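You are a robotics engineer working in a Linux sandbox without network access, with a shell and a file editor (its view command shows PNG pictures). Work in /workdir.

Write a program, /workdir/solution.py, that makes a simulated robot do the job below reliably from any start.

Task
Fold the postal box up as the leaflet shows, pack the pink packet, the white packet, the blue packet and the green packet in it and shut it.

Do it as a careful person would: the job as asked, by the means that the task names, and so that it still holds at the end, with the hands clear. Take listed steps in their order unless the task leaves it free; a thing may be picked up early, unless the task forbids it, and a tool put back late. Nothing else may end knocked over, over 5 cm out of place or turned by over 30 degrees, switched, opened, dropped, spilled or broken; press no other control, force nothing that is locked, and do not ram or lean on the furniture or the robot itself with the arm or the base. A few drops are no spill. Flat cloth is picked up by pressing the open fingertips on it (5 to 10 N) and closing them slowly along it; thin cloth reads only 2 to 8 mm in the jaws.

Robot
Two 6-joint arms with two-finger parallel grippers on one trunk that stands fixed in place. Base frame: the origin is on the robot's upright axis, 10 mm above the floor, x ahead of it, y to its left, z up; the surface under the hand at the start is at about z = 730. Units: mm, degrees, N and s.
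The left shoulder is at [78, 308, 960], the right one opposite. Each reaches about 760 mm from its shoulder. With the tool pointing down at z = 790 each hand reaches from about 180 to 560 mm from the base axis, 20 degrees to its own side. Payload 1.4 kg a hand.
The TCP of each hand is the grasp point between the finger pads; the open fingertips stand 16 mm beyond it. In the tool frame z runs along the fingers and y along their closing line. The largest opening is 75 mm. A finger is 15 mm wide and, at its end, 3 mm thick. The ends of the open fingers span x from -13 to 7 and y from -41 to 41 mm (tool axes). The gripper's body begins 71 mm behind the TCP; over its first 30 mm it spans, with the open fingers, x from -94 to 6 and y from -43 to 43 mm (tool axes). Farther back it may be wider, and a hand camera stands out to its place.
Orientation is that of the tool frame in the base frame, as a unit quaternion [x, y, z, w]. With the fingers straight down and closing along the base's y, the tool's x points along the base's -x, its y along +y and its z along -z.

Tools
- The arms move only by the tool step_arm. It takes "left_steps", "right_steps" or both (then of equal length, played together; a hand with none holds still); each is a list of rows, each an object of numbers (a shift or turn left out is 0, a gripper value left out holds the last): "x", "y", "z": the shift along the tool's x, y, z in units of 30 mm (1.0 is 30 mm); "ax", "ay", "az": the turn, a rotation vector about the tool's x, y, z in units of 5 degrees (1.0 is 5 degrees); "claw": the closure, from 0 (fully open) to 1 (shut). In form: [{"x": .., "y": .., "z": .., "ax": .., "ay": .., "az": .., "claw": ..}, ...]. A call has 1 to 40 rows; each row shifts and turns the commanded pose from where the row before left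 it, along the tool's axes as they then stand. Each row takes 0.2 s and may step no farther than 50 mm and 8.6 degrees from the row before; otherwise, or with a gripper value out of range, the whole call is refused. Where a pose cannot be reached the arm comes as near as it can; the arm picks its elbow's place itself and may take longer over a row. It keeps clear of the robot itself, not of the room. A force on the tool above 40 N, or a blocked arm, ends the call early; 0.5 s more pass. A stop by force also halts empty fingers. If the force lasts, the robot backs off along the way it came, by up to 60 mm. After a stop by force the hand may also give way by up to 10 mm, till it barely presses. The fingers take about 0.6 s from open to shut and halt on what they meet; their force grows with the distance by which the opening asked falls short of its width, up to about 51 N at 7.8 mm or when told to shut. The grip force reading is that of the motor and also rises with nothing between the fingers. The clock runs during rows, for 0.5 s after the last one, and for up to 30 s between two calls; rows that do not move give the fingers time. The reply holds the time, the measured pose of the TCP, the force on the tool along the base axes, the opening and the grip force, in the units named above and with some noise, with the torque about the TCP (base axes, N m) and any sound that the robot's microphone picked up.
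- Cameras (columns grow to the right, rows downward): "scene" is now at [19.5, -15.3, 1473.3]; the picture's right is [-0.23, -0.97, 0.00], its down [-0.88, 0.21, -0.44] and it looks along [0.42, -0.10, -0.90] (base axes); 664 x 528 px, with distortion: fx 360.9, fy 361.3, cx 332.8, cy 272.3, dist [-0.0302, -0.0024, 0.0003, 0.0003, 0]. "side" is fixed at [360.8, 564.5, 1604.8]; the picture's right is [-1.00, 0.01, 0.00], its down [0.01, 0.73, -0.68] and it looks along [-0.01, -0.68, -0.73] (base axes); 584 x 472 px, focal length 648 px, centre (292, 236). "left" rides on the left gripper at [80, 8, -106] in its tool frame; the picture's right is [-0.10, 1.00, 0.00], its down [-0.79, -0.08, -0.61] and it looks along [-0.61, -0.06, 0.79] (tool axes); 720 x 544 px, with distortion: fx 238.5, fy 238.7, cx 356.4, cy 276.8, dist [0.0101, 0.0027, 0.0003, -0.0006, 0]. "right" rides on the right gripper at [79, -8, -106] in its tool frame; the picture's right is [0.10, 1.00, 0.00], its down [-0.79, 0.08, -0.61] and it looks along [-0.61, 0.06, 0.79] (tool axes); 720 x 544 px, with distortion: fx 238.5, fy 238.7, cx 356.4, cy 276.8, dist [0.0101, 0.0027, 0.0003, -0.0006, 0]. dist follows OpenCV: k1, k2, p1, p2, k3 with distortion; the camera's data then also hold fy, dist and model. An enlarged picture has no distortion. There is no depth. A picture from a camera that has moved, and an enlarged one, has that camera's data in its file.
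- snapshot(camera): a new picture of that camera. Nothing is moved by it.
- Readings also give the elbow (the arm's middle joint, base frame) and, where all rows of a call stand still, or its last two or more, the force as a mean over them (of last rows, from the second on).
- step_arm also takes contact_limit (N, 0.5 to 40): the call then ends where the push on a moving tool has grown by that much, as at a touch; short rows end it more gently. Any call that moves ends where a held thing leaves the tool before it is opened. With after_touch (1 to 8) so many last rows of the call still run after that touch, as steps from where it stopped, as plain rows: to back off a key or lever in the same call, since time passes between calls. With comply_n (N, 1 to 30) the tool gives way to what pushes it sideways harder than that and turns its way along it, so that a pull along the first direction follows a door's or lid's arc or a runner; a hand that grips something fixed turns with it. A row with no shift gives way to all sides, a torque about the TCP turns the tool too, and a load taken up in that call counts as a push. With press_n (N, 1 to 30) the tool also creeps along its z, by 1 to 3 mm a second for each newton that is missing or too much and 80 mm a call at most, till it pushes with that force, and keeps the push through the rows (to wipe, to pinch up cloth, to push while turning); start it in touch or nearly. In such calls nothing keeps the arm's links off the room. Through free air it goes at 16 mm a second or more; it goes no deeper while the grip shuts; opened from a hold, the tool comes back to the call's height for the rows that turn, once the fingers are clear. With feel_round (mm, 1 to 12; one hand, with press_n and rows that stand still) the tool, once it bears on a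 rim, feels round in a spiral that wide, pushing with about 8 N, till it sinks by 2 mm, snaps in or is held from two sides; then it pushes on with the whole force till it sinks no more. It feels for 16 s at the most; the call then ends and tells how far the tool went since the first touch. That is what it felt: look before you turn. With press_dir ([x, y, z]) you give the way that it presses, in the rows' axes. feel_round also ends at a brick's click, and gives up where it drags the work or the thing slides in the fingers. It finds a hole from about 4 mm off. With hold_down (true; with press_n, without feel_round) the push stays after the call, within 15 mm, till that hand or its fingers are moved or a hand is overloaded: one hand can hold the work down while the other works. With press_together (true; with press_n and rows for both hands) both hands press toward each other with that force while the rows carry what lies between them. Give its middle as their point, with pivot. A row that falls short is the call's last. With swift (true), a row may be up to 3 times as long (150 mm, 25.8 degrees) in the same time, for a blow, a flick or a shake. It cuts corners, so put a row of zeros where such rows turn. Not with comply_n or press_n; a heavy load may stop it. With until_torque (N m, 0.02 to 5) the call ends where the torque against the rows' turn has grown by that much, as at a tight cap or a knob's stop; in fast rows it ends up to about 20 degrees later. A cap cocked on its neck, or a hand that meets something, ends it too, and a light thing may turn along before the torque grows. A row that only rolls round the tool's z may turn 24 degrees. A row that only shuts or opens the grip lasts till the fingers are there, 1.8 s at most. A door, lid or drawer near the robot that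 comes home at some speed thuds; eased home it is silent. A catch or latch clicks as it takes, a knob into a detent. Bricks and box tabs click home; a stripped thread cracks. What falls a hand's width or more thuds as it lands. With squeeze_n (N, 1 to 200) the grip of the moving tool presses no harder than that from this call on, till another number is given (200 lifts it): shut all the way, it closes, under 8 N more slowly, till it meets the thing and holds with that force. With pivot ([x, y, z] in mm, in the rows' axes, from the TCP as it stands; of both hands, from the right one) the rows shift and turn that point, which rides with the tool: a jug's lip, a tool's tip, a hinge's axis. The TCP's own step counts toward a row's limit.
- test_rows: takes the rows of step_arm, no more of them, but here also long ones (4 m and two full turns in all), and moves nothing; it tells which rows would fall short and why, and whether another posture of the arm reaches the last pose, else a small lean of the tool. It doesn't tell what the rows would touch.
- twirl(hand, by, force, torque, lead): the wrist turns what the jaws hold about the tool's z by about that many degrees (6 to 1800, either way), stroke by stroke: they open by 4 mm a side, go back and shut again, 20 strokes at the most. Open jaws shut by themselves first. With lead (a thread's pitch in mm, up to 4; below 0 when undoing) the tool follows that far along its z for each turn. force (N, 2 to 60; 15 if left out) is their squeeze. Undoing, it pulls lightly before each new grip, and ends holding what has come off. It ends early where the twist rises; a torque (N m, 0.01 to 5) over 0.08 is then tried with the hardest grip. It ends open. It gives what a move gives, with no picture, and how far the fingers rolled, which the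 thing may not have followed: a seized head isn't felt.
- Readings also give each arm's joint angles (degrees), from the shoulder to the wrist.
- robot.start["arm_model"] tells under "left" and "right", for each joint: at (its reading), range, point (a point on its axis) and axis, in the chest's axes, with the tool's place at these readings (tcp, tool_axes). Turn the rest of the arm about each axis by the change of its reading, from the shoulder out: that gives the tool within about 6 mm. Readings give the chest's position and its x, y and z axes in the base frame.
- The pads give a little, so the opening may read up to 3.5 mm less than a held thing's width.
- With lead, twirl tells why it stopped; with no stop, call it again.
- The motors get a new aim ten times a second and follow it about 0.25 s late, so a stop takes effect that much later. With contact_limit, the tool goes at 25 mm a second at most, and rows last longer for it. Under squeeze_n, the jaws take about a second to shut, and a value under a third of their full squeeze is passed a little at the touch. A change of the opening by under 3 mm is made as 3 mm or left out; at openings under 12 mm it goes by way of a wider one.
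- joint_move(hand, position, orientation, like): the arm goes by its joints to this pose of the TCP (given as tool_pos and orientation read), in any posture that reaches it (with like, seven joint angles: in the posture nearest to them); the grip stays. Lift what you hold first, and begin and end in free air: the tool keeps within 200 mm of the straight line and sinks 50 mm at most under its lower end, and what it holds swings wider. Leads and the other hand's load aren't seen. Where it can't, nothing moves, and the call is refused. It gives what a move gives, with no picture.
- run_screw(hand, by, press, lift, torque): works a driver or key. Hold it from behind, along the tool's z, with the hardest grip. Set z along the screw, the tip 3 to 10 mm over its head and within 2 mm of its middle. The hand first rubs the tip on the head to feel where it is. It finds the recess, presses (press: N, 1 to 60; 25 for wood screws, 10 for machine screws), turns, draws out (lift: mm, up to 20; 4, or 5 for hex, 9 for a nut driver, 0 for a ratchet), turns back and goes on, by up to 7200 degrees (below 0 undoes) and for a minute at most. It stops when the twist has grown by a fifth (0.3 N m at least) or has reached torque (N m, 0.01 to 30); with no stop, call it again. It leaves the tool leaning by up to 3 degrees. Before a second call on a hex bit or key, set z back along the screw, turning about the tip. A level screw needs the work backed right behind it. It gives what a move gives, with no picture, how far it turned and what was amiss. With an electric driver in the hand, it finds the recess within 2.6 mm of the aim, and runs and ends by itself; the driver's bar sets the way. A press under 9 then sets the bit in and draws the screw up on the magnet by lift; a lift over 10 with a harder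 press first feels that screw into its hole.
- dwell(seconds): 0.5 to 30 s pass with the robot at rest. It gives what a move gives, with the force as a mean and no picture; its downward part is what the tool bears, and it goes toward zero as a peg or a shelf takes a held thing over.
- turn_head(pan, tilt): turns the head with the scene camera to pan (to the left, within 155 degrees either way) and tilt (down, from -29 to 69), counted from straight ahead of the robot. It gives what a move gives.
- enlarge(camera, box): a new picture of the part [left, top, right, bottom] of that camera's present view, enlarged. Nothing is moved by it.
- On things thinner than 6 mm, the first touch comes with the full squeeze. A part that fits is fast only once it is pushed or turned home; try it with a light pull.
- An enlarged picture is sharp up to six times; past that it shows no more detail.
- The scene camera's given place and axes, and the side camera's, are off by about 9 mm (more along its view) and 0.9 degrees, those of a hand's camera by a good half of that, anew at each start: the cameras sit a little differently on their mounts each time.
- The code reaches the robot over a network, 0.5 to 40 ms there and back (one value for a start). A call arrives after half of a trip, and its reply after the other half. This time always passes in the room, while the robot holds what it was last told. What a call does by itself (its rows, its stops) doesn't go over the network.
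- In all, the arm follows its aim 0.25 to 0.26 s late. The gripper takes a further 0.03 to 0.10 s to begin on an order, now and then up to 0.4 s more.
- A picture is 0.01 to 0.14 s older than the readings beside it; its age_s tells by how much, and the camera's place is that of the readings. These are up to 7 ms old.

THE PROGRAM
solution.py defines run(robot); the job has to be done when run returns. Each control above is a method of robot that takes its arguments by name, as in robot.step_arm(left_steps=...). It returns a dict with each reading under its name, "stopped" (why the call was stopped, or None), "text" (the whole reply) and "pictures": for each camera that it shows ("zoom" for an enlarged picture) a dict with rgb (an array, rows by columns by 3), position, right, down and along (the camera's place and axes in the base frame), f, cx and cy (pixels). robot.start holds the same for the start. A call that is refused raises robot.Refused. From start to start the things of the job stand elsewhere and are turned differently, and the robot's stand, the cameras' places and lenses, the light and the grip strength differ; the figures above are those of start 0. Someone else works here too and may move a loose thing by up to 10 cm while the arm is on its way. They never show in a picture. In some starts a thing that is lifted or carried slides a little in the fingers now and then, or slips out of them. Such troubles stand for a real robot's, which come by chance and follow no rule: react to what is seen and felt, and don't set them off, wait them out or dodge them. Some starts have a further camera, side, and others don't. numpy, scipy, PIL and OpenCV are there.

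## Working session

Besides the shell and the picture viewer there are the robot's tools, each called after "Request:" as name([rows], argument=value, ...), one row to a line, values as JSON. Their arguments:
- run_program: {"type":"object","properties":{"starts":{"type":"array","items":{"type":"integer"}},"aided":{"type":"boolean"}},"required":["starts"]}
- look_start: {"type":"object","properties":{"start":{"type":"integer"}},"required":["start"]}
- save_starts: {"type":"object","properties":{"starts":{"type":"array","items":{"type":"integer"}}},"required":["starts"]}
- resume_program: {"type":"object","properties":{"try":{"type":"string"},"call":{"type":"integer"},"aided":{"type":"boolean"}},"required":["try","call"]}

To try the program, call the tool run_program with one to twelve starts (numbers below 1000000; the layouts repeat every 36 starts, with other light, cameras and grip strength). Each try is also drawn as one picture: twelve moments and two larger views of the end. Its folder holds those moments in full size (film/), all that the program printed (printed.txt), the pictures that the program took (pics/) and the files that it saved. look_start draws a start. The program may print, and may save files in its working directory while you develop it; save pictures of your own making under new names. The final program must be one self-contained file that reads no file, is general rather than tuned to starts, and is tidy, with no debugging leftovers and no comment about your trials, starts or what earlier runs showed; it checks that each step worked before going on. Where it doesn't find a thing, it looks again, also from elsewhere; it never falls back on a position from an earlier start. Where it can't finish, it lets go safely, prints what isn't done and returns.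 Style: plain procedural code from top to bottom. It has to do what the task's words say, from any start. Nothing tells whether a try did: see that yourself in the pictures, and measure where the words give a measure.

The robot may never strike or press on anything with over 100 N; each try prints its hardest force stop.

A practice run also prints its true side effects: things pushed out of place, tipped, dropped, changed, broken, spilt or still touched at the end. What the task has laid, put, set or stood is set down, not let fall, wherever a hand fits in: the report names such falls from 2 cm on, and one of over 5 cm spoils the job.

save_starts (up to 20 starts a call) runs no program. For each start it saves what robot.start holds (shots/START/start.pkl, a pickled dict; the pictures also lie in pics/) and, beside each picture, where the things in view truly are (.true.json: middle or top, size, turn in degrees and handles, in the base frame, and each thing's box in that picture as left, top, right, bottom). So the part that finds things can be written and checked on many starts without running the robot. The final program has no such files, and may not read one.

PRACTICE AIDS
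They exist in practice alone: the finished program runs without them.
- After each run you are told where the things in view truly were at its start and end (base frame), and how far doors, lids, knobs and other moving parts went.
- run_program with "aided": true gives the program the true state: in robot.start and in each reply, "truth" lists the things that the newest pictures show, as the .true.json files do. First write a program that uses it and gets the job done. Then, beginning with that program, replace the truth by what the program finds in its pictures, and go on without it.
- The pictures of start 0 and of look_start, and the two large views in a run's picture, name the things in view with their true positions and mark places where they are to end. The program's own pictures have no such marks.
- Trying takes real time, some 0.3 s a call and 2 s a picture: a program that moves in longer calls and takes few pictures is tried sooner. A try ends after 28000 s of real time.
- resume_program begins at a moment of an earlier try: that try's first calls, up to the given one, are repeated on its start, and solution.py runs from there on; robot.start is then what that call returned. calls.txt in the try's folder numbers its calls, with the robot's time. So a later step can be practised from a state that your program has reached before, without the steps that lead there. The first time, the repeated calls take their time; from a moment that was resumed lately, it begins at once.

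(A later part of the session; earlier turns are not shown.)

```bash
cd /workdir && cat src/k_job.py && cat dev/harness.py && cat dev/whole.py && cat dev/build.py
```

```text
# ---------------------------------------------------------------- the job, step by step

def springs_back_to(bent):
    """About where a crease comes to rest after it was bent that far."""
    return max(0.6 * (bent - 13), 0)


def survey(robot):
    """The arms are measured against the blank, so all is done again if that was moved meanwhile."""
    wake(robot)
    for _ in range(3):
        S["cal"] = dict.fromkeys(SIDE, CAL_MEAN)
        find_blank()
        if robot.start.get("truth") is not None: S.pop("T", 0); S["T"] = S["box"] @ inv(gather([])[1])
        spot_packets("scene", PACKETS)
        map_table(find_leaflet(), scene_picture())
        measured = all(calibrate(hand) for hand in SIDE)
        view, _ = fit_view(box_picture(), inv(S["scene"]) @ S["box"], (24, 16, 10, 6, 4, 3))
        moved = flat_numbers(inv(S["box"]) @ S["scene"] @ view)
        log("moved", moved * 10)
        if measured and norm(moved * (1, 1, 3)) < 3:
            return look_at_packets()
    raise GiveUp("the hands' cameras cannot be matched with the flat box")


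def with_less_roll(make, roll):
    """As long as the box cannot be towed, moves in which the hand rolls less have to do where the full ones are out of reach."""
    return [{**move, "cost": move["cost"] + 2 * less} for less in ((0,) if standing_walls() else (0, 9, 17)) for move in make(roll - less)]


def fold_up(name, least, wanted):
    """Lift a panel off the table and over-bend it until it stays at about the wanted angle."""
    misses = 0
    while (now := S["folds"][name]) < least:
        if now < 29 + 5 * (misses % 3):
            moves = with_less_roll(partial(lift_moves, name, (-1.6, -1.2, -2.6)[misses % 3]), 44)
            lift(move := {**arrange(lambda: choose(moves)), "seat": misses % 2 and now < 10})
            S["folds"][name] = 0.75 * now + 18
        else:
            moves = with_less_roll(partial(nip_moves, name, min(wanted / 0.6 + 18 + 6 * misses, 150 if "side" in name else 175)), 36)
            nip(move := {**arrange(lambda: choose(moves)), "linger": 6 * ("side" in name and now > 45)})
            S["folds"][name] = max(springs_back_to(move["folds"][name].max() - 9), now)
        look(name)
        misses = 0 if S["folds"][name] > now + 8 else misses + 1
        least -= 1.5 * (now > 45 and misses > 0)
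        if misses > 1:
            S["shunned"].append((move["hand"], move["path"][2]))
        if misses > 10:
            raise GiveUp(f"the {name} does not stay up")


def fold_ear(name, least=69):
    """The ear's side gives way to the push, inward at first and a little outward later."""
    side = PANELS[name][0]
    for end in (148, 152, 156, 160, 160, 160):
        if S["folds"][name] > least:
            return
        angles = np.linspace(S["folds"][name], end, 10)
        leans = np.interp(angles, (45, 100, 150), (15, 0, -3)) * np.clip((angles - angles[0]) / 20, 0, 1)
        outs, up = np.interp(angles, (45, 130), (44, 37)), np.sign(crease_frame(name)[2, 0])
        moves = push_moves(name, {name: angles, side: S["folds"][side] + leans}, crease_moment(name, angles) / outs,
                           [(-2 * up, outs), (6 * up, outs)], (0, 0.5))
        holds = floor_holds(grid((-170, -50, 50, 120), (-40, 40)), 12)
        push(arrange(lambda: choose(moves, holds)))
        S["folds"][name] = springs_back_to(end - 5)
        look(name)
    raise GiveUp(f"the {name} does not stay in")


def square_sides():
    """A side that leans out holds its ears too high. A grip from above stands it up again."""
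    for name in ("left side", "right side"):
        if S["folds"][name] < 76:
            tow(arrange(lambda: choose(tow_moves([name], [EYE])), 10))
            look(name)


def fold_sides():
    """The side that is easier to reach comes first; the box can then be towed by it."""
    ratings = {name: (choose(with_less_roll(partial(lift_moves, name, -1.6), 44)) or {"score": -99})["score"] for name in ("right side", "left side")}
    for name in sorted(ratings, key=ratings.get, reverse=True):
        fold_up(name, 81, 85)


def fold_front():
    """Each round does what the three creases call for next, until both tabs were heard to click and the wall stands."""
    holds = floor_holds(grid((-55, -25), (-40, 0, 40)), 18)
    for _ in range(S.get("tries", 10)):
        front, top, inner = (S["folds"][name] for name in ("front", "top", "inner"))
        if front < 60:
            square_sides()
            for name in ("left front ear", "right front ear"):
                fold_ear(name, 62)
        if front < 30 and top + inner < 55:
            fold_up("inner", 12 - 2 * front - top, 18)
            moves = raise_moves()
            push(arrange(lambda: choose(moves, holds), 10))
            S["folds"].update(front=56, top=max(top, 4), inner=max(inner, 24))
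        elif top + inner < 55:
            moves = crease_moves()
            lead_panel(arrange(lambda: choose(moves, holds), 15))
            S["folds"].update(front=48, top=55, inner=15)
        else:
            moves = roll_moves() if front < 78 else front_moves([(68, z, 0, 40, 0, 0, 90, 90, 90) for z in (85, 14)])
            roll_front(arrange(lambda: choose(moves, holds), 15))
            S["folds"].update(SPRUNG)
        look("front", "inner", others=[LOCKED] if top + inner >= 55 else ())
        if S["folds"]["front"] > 82 and S["clicks"] < 2:
            take_hold(hold := choose(rail_holds()))
            log("rail", hold and here(hold["hand"]), S["robot"].folds.get("top"))
            leave_hold(hold)
            look("front", "inner", others=[SPRUNG])
        if S["folds"]["front"] > 82 and S["clicks"] >= 2:
            return
    if S["folds"]["front"] < 82:
        raise GiveUp("the front wall's tabs do not lock")


def fold_lid_parts():
    """The wings and the flap are creased while the lid still lies flat, where it can be pressed on."""
    fold_up("flap", 50, 58)
    for name in ("right wing", "left wing"):
        fold_up(name, 86, 95)


def fold_back():
    """The lid is hoisted until a fingertip has room under it, and then pushed up."""
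    holds = floor_holds(grid((0, 20, 45), (-30, 0, 30)), 14, {"back": 90, "lid": 18})
    for tries in range(7):
        for name in ("left back ear", "right back ear"):
            fold_ear(name)
        if S["folds"]["back"] > 20 - tries:
            return
        if carry(crease_frame("lid"), (0, 155, 0))[2] < 38 - 2 * tries:
            moves = hoist_moves(42)
            lead_panel(arrange(lambda: choose(moves, holds), 15))
            S["folds"].update(back=9, lid=7)
        else:
            moves = back_moves()
            push(arrange(lambda: choose(moves, holds), 0))
            S["folds"]["back"] = 27
        look("back", "lid", others=[{"back": 5, "lid": 30}])
    raise GiveUp("the back wall does not come up")


def pack(name):
    """A packet that no hand can take where it lies is drawn nearer first."""
    for _ in range(10):
        look_at_packets()
        if is_packed(name):
            return
        try:
            carry_packet(arrange(lambda: choose(carry_moves(name, free_slots(name))), 5, name))
        except GiveUp:
            draw_packet(arrange(lambda: choose(draw_moves(name)), 5, name))
    raise GiveUp(f"the {name} packet is not in the box")


def shut_lid():
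    for _ in range(S.get("tries", 4)):
        swings = swing_moves(), stop_holds(1, {"back": 90, "lid": 62})
        tucks = tuck_moves(), stop_holds(-1, {"back": 90, "lid": 70})
        shut(arrange(lambda: plan_shutting(swings, tucks), 5))
        look("back", "lid", "flap", others=[{"back": 50, "lid": 40, "flap": 58}])
        if S["folds"]["back"] + S["folds"]["lid"] > 174:
            return
    raise GiveUp("the lid does not stay shut")


def let_go():
    """Open the hands, and take them up and away."""
    for hand in SIDE:
        try:
            set_jaws(hand, min(S["width"][hand] + 20, 75))
            if tip_pose(hand)[2, 3] < 120:
                slide(hand, shift(0, 0, 60) @ tip_pose(hand), 8)
            park(hand)
        except (GiveUp, S["robot"].Refused) as trouble:
            print(f"The {hand} arm stays where it is: {trouble}")


def list_steps():
    return [("fold the sides up", fold_sides),
            *[(f"fold the {name} in", partial(fold_ear, name)) for name in ("left front ear", "right front ear", "left back ear", "right back ear")],
            ("roll the front wall over the ears", fold_front),
            ("fold the lid's flap and wings", fold_lid_parts),
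            ("fold the back wall up", fold_back),
            *[(f"pack the {name} packet", partial(pack, name)) for name in PACKETS],
            ("shut the lid", shut_lid)]


def run(robot):
    steps = list_steps()
    try:
        survey(robot)
        while steps:
            S["shunned"] = []
            steps[0][1]()
            del steps[0]
        print("The box is folded, packed and shut.")
    except (GiveUp, robot.Refused) as trouble:
        let_go()
        print(f"Stopped because {trouble}. Not done: " + ", ".join(words for words, _ in steps) + ".")
# dev harness: loads src/*.py into one namespace, logs calls, checkpoints state
import glob,pickle,os,sys,time,copy
import numpy as np
np.set_printoptions(precision=1,suppress=True,linewidth=200)
for _f in sorted(glob.glob('/workdir/src/[a-z]_*.py')): exec(compile(open(_f).read(),_f,'exec'))
_out=[None]
def log(*a):
    a=[round(float(x),1) if isinstance(x,(float,np.floating)) else x for x in a]
    if _out[0]: print(f"[{S['robot'].n}]",*a,file=_out[0],flush=True)
    else: print(*a)
class Log:
    def __init__(s,robot,n=0):
        s.r=robot;s.start=robot.start;s.Refused=robot.Refused;s.n=n;s.truth=robot.start.get('truth');s.folds={};s.box=None
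        s.f=open('log.pkl','wb');pickle.dump((n,'start',{},robot.start),s.f)
    def __getattr__(s,n):
        def f(**k):
            s.n+=1
            r=getattr(s.r,n)(**k);pickle.dump((s.n,n,k,r),s.f);s.f.flush();s.truth=r.get('truth')
            s.folds.update(truefolds(s.truth or []));s.box=truebox(s.truth or []) or s.box
            for l in r['text'].split('\n'):
                if 'sound' in l or 'click' in l or 'heard' in l or 'short' in l: log('TEXT',l)
            return r
        return f
def readlog(p):
    out=[]
    with open(rundir(p)+'/log.pkl','rb') as f:
        while True:
            try: out.append(pickle.load(f))
            except EOFError: return out
def rundir(p):
    r,s=p if isinstance(p,tuple) else (p,'*')
    return glob.glob(f'/workdir/runs/{int(r):03d}_start{s}')[0]
def checkpoint(name):
    pickle.dump((S['robot'].n,{k:v for k,v in S.items() if k!='robot'}),open(f'ck_{name}.pkl','wb'));log('CHECKPOINT',name)
def load(run,name):
    n,st=pickle.load(open(f'{rundir(run)}/ck_{name}.pkl','rb'));S.update(st);S['trace']=0;S.setdefault('unsure',set());S['shunned']=[];S['doubts']=0;S.setdefault('seen',dict(S['folds']));S.setdefault('pictures',pickle.load(open('/workdir/shots/25/start.pkl','rb'))['pictures']);return n
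def begin(robot,run=None,name=None):
    _out[0]=open('o.txt','w')
    n=load(run,name) if run else 0
    S['robot']=Log(robot,n)
    return S['robot']
NAMES={'front wall':'front','wall top':'top','inner wall':'inner','back wall':'back','lid flap':'flap','left lid wing':'left wing','right lid wing':'right wing'}
def truefolds(things):
    return {NAMES.get(t['name'][11:],t['name'][11:]):t['now'] for t in things if 'now' in t and t['name'].startswith('postal box')}
def truebox(things):
    t=[t for t in things if t['name']=='postal box']
    return (t[0]['centre'],t[0]['yaw']-90,t[0]['tilt']) if t else None
def zoom(at,half=110):
    pic=S['scene_picture'];x,y=to_pixels(pic,carry(inv(S['scene']),at)).astype(int).tolist()
    return S['robot'].enlarge(camera='scene',box=[x-half,y-int(half*.79),x+half,y+int(half*.79)])
def tell(msg='',cam=None):
    r=S['robot'].snapshot(camera=cam) if cam else zoom(carry(S['box'],[-30,0,40]),130)
    log(msg,truebox(r['truth']),sf(truefolds(r['truth'])))
    return r
DOWN=turn(1,180)
def ori(heading,lean,side=0,roll=0):
    # box frame; fingers lean toward heading by lean; roll 0: camera side faces heading
    return turn(2,heading)@turn(1,-lean)@turn(0,side)@turn(0,180)@turn(2,roll)
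def at(p,R): return S['box']@shift(np.array(p,float))@R
def here(h): return (inv(S['box'])@tip_pose(h))[:3,3]
def jm(h,q):
    if np.shape(q)==(4,4): q=tip_joints(h,q)
    assert joint_room(q)>-8,q
    a=S['want'][h];n=int(np.abs(q-a).max()/6)+1
    follow(h,np.linspace(a,q,n+1)[1:])
def st(h,m=''): log(m,h,'tip',here(h),'want',(inv(S['box'])@tip_pose(h,S['want'][h]))[:3,3],'dq',S['q'][h]-S['want'][h],'F',S['box'][:3,:3].T@S['reply'][h+'_ft_force'],S['width'][h],S['reply'][h+'_finger_force'])
PARK=np.array([-45,10,80,80,90,0.])
def bf(*f): return S['box'][:3,:3]@f
def sync(r):
    c,yaw,_=truebox(r['truth']);S['box']=flat_pose(c[0],c[1],yaw)
def truth_state(things):
    S.setdefault('folds',{n:0. for n in CREASES});S.setdefault('packets',{});S.setdefault('obstacles',[])
    S['folds'].update(truefolds(things))
    if truebox(things): c,yaw,_=truebox(things);S['box']=flat_pose(c[0],c[1],yaw)
    for t in things:
        if t['name']=='packet':
            n=min(PACKETS,key=lambda n:norm(np.sort(PACKETS[n])-np.sort(t['size'])));S['packets'][n]=flat_pose(*t['centre'][:2],t['yaw'])
def true_leaflet(t):
    F=flat_pose(*t['centre'][:2],t['yaw'])
    if F[:2,1]@F[:2,3]<0: F=F@turn(2,180)
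    return [(F@shift(0,-96,0)@turn(0,60)@shift(0,152,-60),(210,152,60))]
def see(msg=''):
    r=tell(msg);truth_state(r['truth'])
def sidez(half=120,at=(0,0,40)):
    x,y=to_pixels(S['side_picture'],carry(inv(S['side'])@S['box'],at)).astype(int).tolist()
    return S['robot'].enlarge(camera='side',box=[max(x-half,0),max(0,y-int(half*.8)),min(x+half,583),min(471,y+int(half*.8))])
def felt(h):
    q=S['q'][h];J=np.array([force_lead(h,q[None],f)[0] for f in np.eye(3)]).T
    w=1/np.array([.3,.8,.7,.5,.5,.5])
    return S['box'][:3,:3].T@np.linalg.lstsq(J*w[:,None],(aimed_joints(h)-q)*w,rcond=None)[0]
def trace(move,i):
    if S.get('trace'):
        h=move['hand'];t=S['robot'].truth or [];f=truefolds(t);b=truebox(t)
        R=lambda v:' '.join(f'{x:.0f}' for x in v)
        log(i,' '.join(f"{short(k)} {v[i]:.0f}/{f.get(k,np.nan):.0f}" for k,v in move['folds'].items()),' '.join(f'{short(k)} {f.get(k,np.nan):.0f}' for k in S.get('watch',())),'| err',R(here(h)-move['tips'][i][:3,3]),'| F',R(felt(h)),'w',R([S['width'][h],S['reply'][h+'_finger_force']]),'| box',R(flat_numbers(inv(S['box'])@S['T']@flat_pose(*b[0][:2],b[1]))) if b else '',b and b[2])
def short(k): return ''.join(w[0] for w in k.split()).upper() if ' ' in k else k
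def sf(f): return ' '.join(f'{short(k)} {f[k]:.0f}' for k in CREASES if abs(f.get(k,0))>.6)
def seeall(msg=''):
    for p,h in (((100,0,30),70),((-100,0,30),70),((-115,0,10),25),((-250,0,30),70)):
        try: truth_state(sidez(h,p)['truth'])
        except Exception as e: pass
    log(msg,flat_numbers(S['box']),sf(S['folds']))
def spantrace(move,roll,width):
    if S.get('trace'):
        h=move['hand'];t=S['robot'].truth or [];f=truefolds(t);b=truebox(t)
        R=lambda v:' '.join(f'{x:.0f}' for x in v)
        T=inv(S['box']@move['bearing'])@tip_pose(h)@inv(move['lie'])@shift(0,-S['width'][h]/2,0)
        log(' '.join(f"{short(k)} {f.get(k,np.nan):.0f}" for k in list(move['folds'])+list(S.get('watch',()))),'| roll',R([roll,unmotion(T)[3]]),'at',R(T[:3,3]),'| F',R(move['bearing'][:3,:3].T@felt(h)),'w',R([width,S['width'][h],S['reply'][h+'_finger_force']]),'| box',R(flat_numbers(inv(S['box'])@S['T']@flat_pose(*b[0][:2],b[1]))) if b else '')
def why(moves,holds=None):
    from collections import Counter
    for h in SIDE:
        ms=within_reach(h,moves,240);ok=with_room(ms);c=Counter()
        for m in ms[:60]:
            balls=robot_balls(h,m['path'],m['widths']);near=balls[...,4:,:];out=[]
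            g={k:block_gaps(near,*b) for k,b in work_blocks(S['box']@m.get('boxes',EYE),m.get('folds')).items()};g['table']=near[...,2]-near[...,3]
            for k,x in g.items():
                out.append((1.5*x[:,:BODY-4].min()-3,k+' body'))
                if k not in m['touch']: out.append((3*x[:,BODY-4:].min()-3,k+' finger'))
            for k,b in zip(('plate','mast','leaflet'),trunk_blocks()+S['obstacles']): out.append((block_gaps(near,*b).min()-8,k))
            if min(out)[0]<12: c[min(out)[1]]+=1
        log('why',h,'reach',len(ms),'top',ms and round(ms[0]['score']),'room',len(ok),'best',ok and round(max(m['score']+m['spare'] for m in ok)),dict(c),'holds',holds and len(with_room(within_reach(OTHER[h],holds,300))))
def dry(s,name='end'): S.update(pickle.load(open(f'/tmp/dry/{s}/ck_{name}.pkl','rb'))[1])
def seeback():
    # back fold from the lid's true middle
    for p in ((-230,0,50),(-130,0,130)):
        t=sidez(40,p)['truth'];truth_state(t)
        for x in t:
            if x['name']=='postal box lid':
                c=carry(inv(S['box']),np.array(x['centre'])-(0,0,S['table_z']));a=np.arange(-5,110,.5)
                P=(crease_frame('lid',{'back':a})@(0,86.5,0,1))[:,:3];S['folds']['back']=a[norm(P-c,axis=1).argmin()];log('back',S['folds']['back'],'lid',S['folds']['lid']);return
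def history(run,*names):
    last=None
    for n,c,k,r in readlog(run):
        f=truefolds(r.get('truth') or []);v=tuple(round(f[x]) if x in f else None for x in names)
        if v!=last and any(x is not None for x in v): print(n,c[:4],''.join(x[0] for x in k if x.endswith('_steps')),*['-' if x is None else x for x in v],end=' | ');last=v
    print()
def rejoin(robot,run,name,call):
    # resume at a moment without a checkpoint
    robot=begin(robot,run,name);robot.n=call
    if robot.start['truth']:
        take_readings(robot.start);S['want']=dict(S['q']);S['aim']={h:read_tcp(robot.start,h) for h in SIDE};S['unsure']=set(SIDE)
    seeall();park(*SIDE);return robot
def towto(*p):
    tow(choose(tow_moves(['front','left side','right side'],between(EYE,inv(S['box'])@flat_pose(*p),40,10))));park(*SIDE);see()

def gather(names):
    box=S['robot'].box
    return dict(S['robot'].folds),box and S.get('T',EYE)@flat_pose(*box[0][:2],box[1])
def true_look(picture,moved,more):
    if S['robot'].start.get('truth') is None: S['tl']=({},None,moved);return
    got,box=gather(moved);S['tl']=(got,box,moved)
    with open('looks.pkl','ab') as f: pickle.dump(dict(n=S['robot'].n,picture=picture,more=more,moved=moved,scene=S['scene'],box=S['box'],folds=dict(S['folds']),packets=dict(S['packets']),true=got,truebox=box),f)
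    if S.get('cheat',0): S['folds'].update({k:v for k,v in got.items() if k in moved or abs(v-S['folds'][k])>3})
def after_look(agreement,share):
    got,box,moved=S.pop('tl')
    pickle.dump((S['robot'].n,{k:v for k,v in S.items() if k!='robot'}),open(f'ck_{S["robot"].n}.pkl','wb'))
    log('look',flat_numbers(S['box']).round(),'err',box is not None and flat_numbers(inv(box)@S['box']),f'{agreement:.2f} {share:.2f}',' '.join(f"{short(k)} {S['folds'][k]:.0f}/{got.get(k,np.nan):.0f}" for k in CREASES if k in moved or abs(got.get(k,np.nan)-S['folds'][k])>4))

def job(robot,run=None,name=None,first=0,last=99):
    # steps: 0 sides, 1-4 ears, 5 front, 6 parts, 7 back, 8-11 pack, 12 lid
    robot=begin(robot,run,name);t=time.time()
    try:
        if not run: survey(robot);checkpoint('cal')
        for i,(w,f) in enumerate(list_steps()):
            if first<=i<=last: S['shunned']=[];f();checkpoint(f's{i}');log('DONE',i,w,round(time.time()-t))
    except (GiveUp,robot.Refused) as e: log('GIVEUP',e);checkpoint('end')
def rep(m,h):
    if S.get('trace'): log(m,S['width'][h],'z',here(h)[2],'tilt',round(np.degrees(np.arcsin(-(inv(S['box'])@tip_pose(h))[0,2]))),'F',felt(h).round(),*[S['robot'].folds.get(k) for k in ('front','top','inner')],S['clicks'],S['robot'].box[2])
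exec(open('/workdir/dev/harness.py').read())
def run(robot): job(robot)
# builds the self-contained program: python3 dev/build.py [out]
import glob,re,sys
t='\n\n'.join(open(f).read() for f in sorted(glob.glob('/workdir/src/[a-z]_*.py')))
out=[l for l in t.split('\n') if not re.match(r'\s*(if .*: )?(log|rep|trace|spantrace|true_look|after_look|checkpoint)\(',l) and 'gather(' not in l]
t=re.sub(r'S\.get\("tries", (\d+)\)',r'\1','\n'.join(out))
t=t.replace('''    ok = np.isfinite(path).all() and follow(''','''    return np.isfinite(path).all() and follow(''').replace('\n    return ok\n','\n')
compile(t,'s','exec');open(sys.argv[1] if len(sys.argv)>1 else '/workdir/solution.py','w').write(t)
print(len(t.split('\n')),'lines',[w for w in ('truth','log(','here(','trace(') if re.search(r'(?<![\w.])'+re.escape(w),t)])
```

```bash
cd /workdir && cat src/d_move.py && cat src/e_room.py
```

```text
# ---------------------------------------------------------------- moving

def read_tcp(reply, hand):
    m = shift(reply[hand + "_tool_pos"])
    m[:3, :3] = Rotation.from_quat(reply[hand + "_orientation"]).as_matrix()
    return m


def take_readings(reply):
    """Note joint angles (sharpened by the finer position reading) and openings."""
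    S["reply"] = reply
    S["clicks"] = S.get("clicks", 0) + reply["text"].count("click")
    for hand in SIDE:
        q = np.delete(reply[hand + "_joint angles"], 2)
        places = (foot(hand) @ arm_frames(hand, q + np.vstack([np.zeros(6), 0.01 * np.eye(6)]))[-1])[:, :3, 3]
        slope = (places[1:] - places[0]).T / 0.01
        miss = reply[hand + "_tool_pos"] - places[0]
        S["q"][hand] = q + slope.T @ np.linalg.solve(slope @ slope.T + 2 * np.eye(3), miss)
        S["width"][hand] = reply[hand + "_width"]


ROW_UNITS = {"x": 30, "y": 30, "z": 30, "ax": 5, "ay": 5, "az": 5}


def step_row(a, b):
    return {key: float(value / size) for value, (key, size) in zip(unmotion(inv(a) @ b), ROW_UNITS.items())}


def send(hand, rows, **options):
    """One call for one hand. Gives why it ended early, if it did."""
    reply = S["robot"].step_arm(**{hand + "_steps": rows}, **options)
    take_readings(reply)
    short = re.search(r"out of reach.*?row (\d+).*?short by ([\d.]+) mm and ([\d.]+)", reply["text"])
    stopped = reply["stopped"] or short and short[0]
    if reply["stopped"]:
        S["aim"] = {arm: read_tcp(reply, arm) for arm in SIDE}
        S["unsure"] = set(SIDE)
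    elif short:
        steps = np.array([[row.get(key, 0.0) * size for key, size in ROW_UNITS.items()] for row in rows[:int(short[1])]])
        steps[-1] *= max(1 - norm((float(short[2]), 3 * float(short[3]))) / (norm(steps[-1] * (1, 1, 1, 3, 3, 3)) + 1e-6), 0)
        for step in steps:
            S["aim"][hand] = S["aim"][hand] @ motion(step)
        S["unsure"].add(hand)
    if stopped: log("STOPPED", stopped)
    if stopped and "left the tool" not in stopped:
        S["shunned"].append((hand, S["q"][hand]))
    return stopped


def play(hand, path, jaws=None, carrying=False, **options):
    """Send a hand along a list of joint aims, one row each. False if it was stopped on the way."""
    poses = [S["aim"][hand]]
    for tcp in foot(hand) @ arm_frames(hand, path)[-1]:
        poses += between(poses[-1], tcp, 45, 8)
    grips = [{}] * len(poses)
    if jaws is not None:
        widths = np.interp(np.linspace(0, 1, len(poses)), np.linspace(0, 1, np.size(jaws)), np.ravel(jaws))
        grips = [{"claw": float(np.clip(1 - width / 75, 0, 1))} for width in widths]
    todo = list(zip(poses, grips))[1:]
    resumed = 0
    while todo:
        todo[:1] = [(pose, todo[0][1]) for pose in between(S["aim"][hand], todo[0][0], 46, 8.2)]
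        part = todo[:40]
        starts = [S["aim"][hand]] + [pose for pose, _ in part]
        rows = [{**step_row(start, pose), **grip} for start, (pose, grip) in zip(starts, part)]
        stopped = send(hand, rows, **options)
        if not stopped:
            S["aim"][hand], todo = part[-1][0], todo[40:]
            continue
        # Card that stops touching both fingers also ends a call; that is no reason to give up.
        left_at = re.search(r"row (\d+).*left the tool", stopped)
        resumed += 1
        if carrying or not left_at or resumed > 4:
            return False
        todo = todo[min(int(left_at.group(1)), len(part)) - 1:]
    return True


def aimed_joints(hand):
    return arm_joints(hand, inv(foot(hand)) @ S["aim"][hand])


def aimed_tip(hand):
    return tip_pose(hand, aimed_joints(hand))


# The joints are springs with friction: N m per degree, and degrees that each trails its aim.
STIFFNESS = np.array([1.4, 1.4, 1.4, 0.175, 0.175, 0.175])
TRAIL = np.array([0.25, 0.8, 0.7, 0.45, 0.5, 0.45])
MOST_LEAD = np.array([4, 4, 4, 12, 12, 4])


def force_lead(hand, q, force, spot=(0, 0, 0)):
    """How far the aims must lead joint angles q for the hand to push with force at that spot of it."""
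    tips = tip_pose(hand, q[:, None] + np.vstack([np.zeros(6), 0.01 * np.eye(6)]))
    places = tips[..., :3, 3] + (tips[..., :3, :3] * np.reshape(spot, (-1, 1, 1, 3))).sum(-1)
    levers = (places[:, 1:] - places[:, :1]) / np.radians(0.01) / 1000
    return (levers * np.reshape(force, (-1, 1, 3))).sum(-1) / STIFFNESS


def follow(hand, path, force=(0, 0, 0), spot=(0, 0, 0), lead=0.0, **options):
    """Take the joints along path, making up for friction, with the fingertips pushing with force."""
    path = np.asarray(path)
    change = np.diff(np.vstack([S["want"][hand], path]), axis=0)
    change[0] = path[0] - S["q"][hand]
    aims = path + TRAIL * np.tanh(change / 0.08) + force_lead(hand, path, force, spot) + lead
    if len(aims) == 1:
        aims = np.nan_to_num(np.linspace(aimed_joints(hand) - aims[0], 0, 4)[1:]) + aims
    S["want"][hand] = path[-1]
    done = play(hand, np.clip(aims, JOINT_LOW + 0.5, JOINT_HIGH - 0.5), **options)
    if not done:
        S["want"][hand] = S["q"][hand]
    return done


def slide(hand, tips, step=10.0, force=(0, 0, 0), **options):
    """Take the fingertips in straight lines through the given poses, step mm a row."""
    poses = [tip_pose(hand, S["want"][hand])]
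    for tip in np.reshape(tips, (-1, 4, 4)):
        poses += between(poses[-1], tip, step, min(6.0, step))
    path = tip_joints(hand, poses[1:])
    path = path[np.isfinite(path).all(1)]
    return len(path) > 0 and follow(hand, path, force, **options)


def set_jaws(hand, width, squeeze_n=200):
    for _ in range(3):
        if not send(hand, [{"claw": float(np.clip(1 - width / 75, 0, 1))}, {}], squeeze_n=squeeze_n):
            break
# ---------------------------------------------------------------- room to move

# The robot as balls: (link, x, y, z, radius) for the arm, (x, y, z, radius) from the fingertips for the hand.
ARM_BALLS = [(1, 0, 0, 20, 50), (1, 0, 0, 105, 45), (1, 0, 0, 185, 45), (1, 0, 0, 264, 58), (2, 50, 0, 55, 52),
             (2, 115, 0, 60, 40), (2, 180, 0, 60, 38), (2, 245, 0, 60, 46), (3, 37, 0, 25, 40),
             (3, 74, 0, 60, 42), (3, 74, 0, 0, 38)]
PALM_BALLS = np.array([(-44, 0, -150, 31), (-44, 0, -122, 31), (-83, 0, -118, 18),
                       (10, 0, -138, 14), (45, 0, -138, 16), (87, 0, -136, 26)]
                      + [(x, y, -95, 19) for x in (-80, -44, -7) for y in (-30, 0, 30)], float)
BODY = len(ARM_BALLS) + len(PALM_BALLS)


def list_finger_balls():
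    balls = []
    for depth in (1, 7, 14, 22, 31, 41, 52, 64, 76):
        radius = np.interp(depth, (0, 28, 70), (1, 3, 12))
        back = np.interp(depth, (0, 48, 60, 68), (-5, -48, -65, -92)) + radius
        for x in np.linspace(7 - radius, back, int((7 - radius - back) / (7 + radius)) + 2):
            balls += [(x, radius, -depth, radius), (x, -radius, -depth, radius)]
    return np.array(balls)


FINGER_BALLS = list_finger_balls()
OUTER_BALLS = np.r_[3:BODY, BODY + np.flatnonzero(np.isin(FINGER_BALLS[:, 2], (-1, -41, -76)))]
PARKED = np.array([-45, 0, 85, 82, 90, 0.0])


def placed(pose, balls):
    centres = balls[..., :3] @ np.swapaxes(pose[..., :3, :3], -1, -2) + pose[..., None, :3, 3]
    return np.concatenate([centres, np.broadcast_to(balls[..., 3:], centres.shape[:-1] + (1,))], -1)


def finger_balls(width):
    return FINGER_BALLS + np.sign(FINGER_BALLS) * [0, 0.5, 0, 0] * np.asarray(width, float)[..., None, None]


def robot_balls(hand, q, width):
    """All balls of one arm, in the table frame: the first BODY of them are not fingers."""
    frames = true_frames(hand, q)
    tip = frames[-1] @ TIP
    return np.concatenate([placed(frames[ball[0]], np.array([ball[1:]], float)) for ball in ARM_BALLS]
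                          + [placed(tip, PALM_BALLS), placed(tip, finger_balls(width))], -2)


def block_gaps(balls, pose, half):
    """Distance of each ball from a block with that middle pose and those half sizes."""
    beyond = np.abs((balls[..., :3] - pose[..., None, :3, 3]) @ pose[..., :3, :3]) - half
    outside = np.maximum(beyond, 0)
    return np.sqrt((outside * outside).sum(-1)) + np.minimum(beyond.max(-1), 0) - balls[..., 3]


def ball_gaps(balls, others):
    """Distance of each ball from the nearest of the others."""
    others = others.reshape(-1, 4)
    gaps = cdist(balls.reshape(-1, 4)[:, :3], others[:, :3]) - others[:, 3]
    return gaps.min(1).reshape(balls.shape[:-1]) - balls[..., 3]


MAP = grid(np.arange(-200, 1000, 10), np.arange(-900, 900, 10), [0]).reshape(120, 180, 3)


def read_map(name, points):
    """How far points lie within the table's edge ("table"), or from what else stands on it ("clear")."""
    cells = np.clip(np.rint((points[..., :2] - MAP[0, 0, :2]) / 10).astype(int), 0, (119, 179))
    return S[name][cells[..., 0], cells[..., 1]]


def trunk_blocks():
    """The robot's shoulder plate and the mast of its head."""
    return [(shift(40, 0, 830 - S["table_z"]), (120, 430, 30)), (shift(-30, 0, 1200 - S["table_z"]), (50, 40, 350))]


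def panel_blocks(box, folds):
    blocks = {}
    for name, pose in panel_poses(box, folds).items():
        outline = np.array(PANELS[name][3])
        low, high = outline.min(0), outline.max(0)
        blocks[name] = (pose @ shift(*(low + high) / 2, CARD / 2), np.r_[(high - low) / 2, CARD / 2])
    return blocks


def work_blocks(box=None, folds=None):
    """The box's panels and the packets, as they are or as they would be."""
    blocks = panel_blocks(S["box"] if box is None else box, {**S["folds"], **(folds or {})})
    for name, pose in S["packets"].items():
        blocks[name] = (pose @ shift(0, 0, PACKETS[name][2] / 2), np.array(PACKETS[name]) / 2)
    return blocks


def spare_room(balls, blocks, touch=()):
    """Millimetres to spare for each pose of an arm. Its fingers may meet what touch names."""
    near = balls[..., 4:, :]
    own = norm(balls[..., 11:, None, :3] - balls[..., None, :3, :3], axis=-1).min(-1) - balls[..., 11:, 3] - 55
    spare = [own.min(-1)] + [block_gaps(near, *block).min(-1) - 8 for block in trunk_blocks() + S["obstacles"]]
    gaps = {name: block_gaps(near, *block) for name, block in blocks.items()}
    gaps["table"] = near[..., 2] - near[..., 3]
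    for name, gap in gaps.items():
        spare.append(1.5 * gap[..., :BODY - 4].min(-1) - 3)
        if name not in touch:
            spare.append(3 * gap[..., BODY - 4:].min(-1) - 3)
    return np.min(spare, axis=0)


def joint_line(a, b, step):
    return np.linspace(a, b, int(np.abs((b - a) * [1, 1, 1, 0.7, 0.6, 0.6]).max() / step) + 2)


def joint_path(waypoints, step):
    return np.vstack([joint_line(a, b, step)[1:] for a, b in zip(waypoints, waypoints[1:])])


def find_way(hand, goal):
    """Joint waypoints that take an arm to goal through free air, or None."""
    blocks, other = work_blocks(), OTHER[hand]
    others = robot_balls(other, np.array([S["q"][other], aimed_joints(other)]), S["width"][other])

    def spare(path):
        balls = robot_balls(hand, path, S["width"][hand])
        return np.minimum(spare_room(balls, blocks), ball_gaps(balls, others).min(-1) - 15)

    def free(a, b):
        path = joint_line(a, b, 1.5)
        from_ends = np.abs(path[:, None] - ends).max(-1)
        return (spare(path) > np.minimum((at_ends - 2 + 0.7 * from_ends).min(-1), 18)).all()

    ends = np.array([S["q"][hand], goal])
    at_ends = spare(ends)
    if free(*ends):
        return [goal]
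    rng = np.random.default_rng(0)
    trees = [[ends[0]]], [[ends[1]]]
    for k in range(400):
        grown, facing = trees[k % 2], trees[1 - k % 2]
        branch = grown[rng.integers(len(grown))]
        q = branch[-1] + rng.uniform(0.3, 1.5) * rng.normal([0, -10, -6, 8, 0, 0], [8, 6, 8, 12, 8, 12])
        if joint_room(q) > 2 and q[1] > -35 and free(branch[-1], q):
            grown.append(branch + [q])
            for rest in sorted(facing, key=lambda way: norm(way[-1] - q))[:2] + facing[-1:]:
                if free(q, rest[-1]):
                    return (grown[-1] + rest[::-1])[::1 - 2 * (k % 2)][1:]
    return None


def travel(hand, goal):
    """Take an arm to joint angles goal through free air."""
    for _ in range(3):
        way = find_way(hand, goal)
        if way is None:
            break
        if follow(hand, joint_path([S["q"][hand], *way], 5)):
            return
    raise GiveUp(f"the {hand} arm finds no free way")


def park(*hands):
    for hand in sorted(hands, key=lambda hand: find_way(hand, PARKED) is None):
        if np.abs(S["want"][hand] - PARKED).max() > 1:
            travel(hand, PARKED)
        if hand in S["unsure"]:
            # A stop leaves the commanded pose only roughly known; a joint move sets it anew.
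            S["aim"][hand] = aim = foot(hand) @ arm_frames(hand, PARKED)[-1]
            take_readings(S["robot"].joint_move(hand=hand, position=aim[:3, 3].tolist(), like=np.insert(PARKED, 2, 0).tolist(),
                                                orientation=Rotation.from_matrix(aim[:3, :3]).as_quat().tolist()))
            S["unsure"].remove(hand)


# A move is a dict: hand, tips (fingertip poses in the box frame, the first in free air), widths,
# forces (box frame), touch, cost, and the folds or box poses that it brings about on the way.

def make_move(hand, tips, widths, touch, cost, forces=(0, 0, 0), **more):
    return dict(hand=hand, tips=np.array(tips), widths=np.broadcast_to(widths, len(tips)), touch=touch, cost=cost,
                forces=np.broadcast_to(forces, (len(tips), 3)), **more)


def misgiving(hand, path):
    """A cost for coming near postures in which something has gone wrong during this step."""
    return sum(9 * np.exp(-cdist(path, [q], "sqeuclidean").min() / 500) for arm, q in S["shunned"] if arm == hand)


def within_reach(hand, moves, most):
    """That hand's moves which its joints allow, the most promising first."""
    own = [move for move in moves if move["hand"] == hand]
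    for poses in (slice(2, 3), slice(None)):
        if not own:
            return []
        paths = tip_joints(hand, S["box"] @ np.array([move["tips"][poses] for move in own]))
        rooms = joint_room(paths).min(1)
        good = (rooms > 2) & (np.abs(np.diff(paths, axis=1)) < 100).all((1, 2))
        own = [move for move, ok in zip(own, good) if ok]
    found = [{**move, "path": path, "score": min(2 * room, 30) - move["cost"] - misgiving(hand, path)}
             for move, path, room in zip(own, paths[good], rooms[good])]
    return sorted(found, key=lambda move: -move["score"])[:most]


def with_room(moves):
    """Those of one hand's like moves that have room, each with its millimetres to spare and the balls it sweeps."""
    if not moves:
        return []
    hand, count = moves[0]["hand"], len(moves[0]["tips"])
    path, widths, forces = (np.concatenate([move[key] for move in moves]) for key in ("path", "widths", "forces"))
    folds = {name: np.concatenate([np.broadcast_to(move["folds"][name], count) for move in moves])
             for name in moves[0].get("folds") or ()}
    boxes = np.concatenate([move["boxes"] for move in moves]) if "boxes" in moves[0] else EYE
    aims = path + force_lead(hand, path, forces @ S["box"][:3, :3].T)
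    balls, aimed = robot_balls(hand, path, widths), robot_balls(hand, aims, widths)[:, OUTER_BALLS]
    plate = block_gaps(aimed[:, 1:], *trunk_blocks()[0]).min(1)
    spares = np.min([spare_room(balls, work_blocks(S["box"] @ boxes, folds), moves[0]["touch"]), plate - 12,
                     10 * np.minimum(aims - JOINT_LOW - [0, 0, 15, 0, 5, 0], JOINT_HIGH - [0, 0, 0, 0, 5, 0] - aims).min(1),
                     np.where(forces[:, 2] < -5, read_map("table", balls[:, BODY]) - 20, 30)], 0).reshape(-1, count).min(1)
    swept = np.stack([balls[:, OUTER_BALLS], aimed], 1).reshape(len(moves), count, -1, 4)
    return [{**move, "spare": min(spare, 30), "balls": own, "score": move["score"] - max(42 - gaps.min(), 0)}
            for move, spare, own, gaps in zip(moves, spares, swept, plate.reshape(-1, count)) if spare > 0]


def choose(moves, holds=None, beside=None):
    """The best move, with the best of the holds for the other hand under "hold". None if nothing fits.
    It has to end clear of the balls beside."""
    best = {"score": -np.inf}
    for hand in SIDE:
        own = within_reach(hand, moves, 240)
        helps = with_room(within_reach(OTHER[hand], holds, 300)) if own and holds else []
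        if holds and not helps:
            continue
        costs, spares = np.reshape([(30 - hold["score"], hold["spare"]) for hold in helps], (-1, 2)).T
        held = np.array([hold["balls"][-1] for hold in helps])
        ceiling = (spares - costs).max() if holds else 30
        while own and own[0]["score"] + ceiling > best["score"] + 3:
            for move in with_room(own[:20]):
                if beside is not None:
                    move["spare"] = min(move["spare"], ball_gaps(move["balls"][-3:], beside).min() - 18)
                scores = move["score"] + (np.minimum(move["spare"], spares) - costs if holds else np.r_[move["spare"]])
                hopeful = np.flatnonzero((scores > best["score"]) & (move["spare"] > 0))
                if holds and len(hopeful):
                    gaps = ball_gaps(held[hopeful, 4::3], move["balls"][1::3, 4:len(OUTER_BALLS)]).min(1) - 15
                    hopeful = hopeful[(gaps > 0) & (move["score"] + gaps - costs[hopeful] > best["score"])]
                    gaps = ball_gaps(held[hopeful], move["balls"]).min(1) - 15
                    scores[hopeful] = np.minimum(scores[hopeful], move["score"] + gaps - costs[hopeful])
                    hopeful = hopeful[gaps > 0]
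                if len(hopeful):
                    i = hopeful[scores[hopeful].argmax()]
                    best = {**move, "score": scores[i], "hold": helps[i] if holds else None}
            own = own[20:]
    return best if "hand" in best else None


def first_found(moves):
    return next(filter(None, moves), None)


def begin_move(move):
    """Bring the hand, with the right opening, to the move's first pose."""
    hand = move["hand"]
    if abs(S["width"][hand] - move["widths"][0]) > 2:
        set_jaws(hand, move["widths"][0])
    goal = tip_joints(hand, S["box"] @ move["tips"][0])
    travel(hand, goal if joint_room(goal) > -3 else move["path"][0])


def go_through(move, first, last, step=4.0, **options):
    """Play the move's poses first to last, with its forces, step mm a row."""
    tips, forces, widths = [], [], []
    for i in range(first, last + 1):
        part = between(move["tips"][max(i - 1, 0)], move["tips"][i], step, min(step, 6))
        tips += part
        forces += list(np.linspace(move["forces"][max(i - 1, 0)], move["forces"][i], len(part) + 1)[1:])
        widths += list(np.linspace(move["widths"][max(i - 1, 0)], move["widths"][i], len(part) + 1)[1:])
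    path = tip_joints(move["hand"], S["box"] @ np.array(tips))
    if not np.isfinite(path).all():
        return False
    options.setdefault("jaws", widths)
    return follow(move["hand"], path, np.array(forces) @ S["box"][:3, :3].T,
                  np.outer(widths, (0, move.get("finger", 0) / 2, 0)), **options)
```

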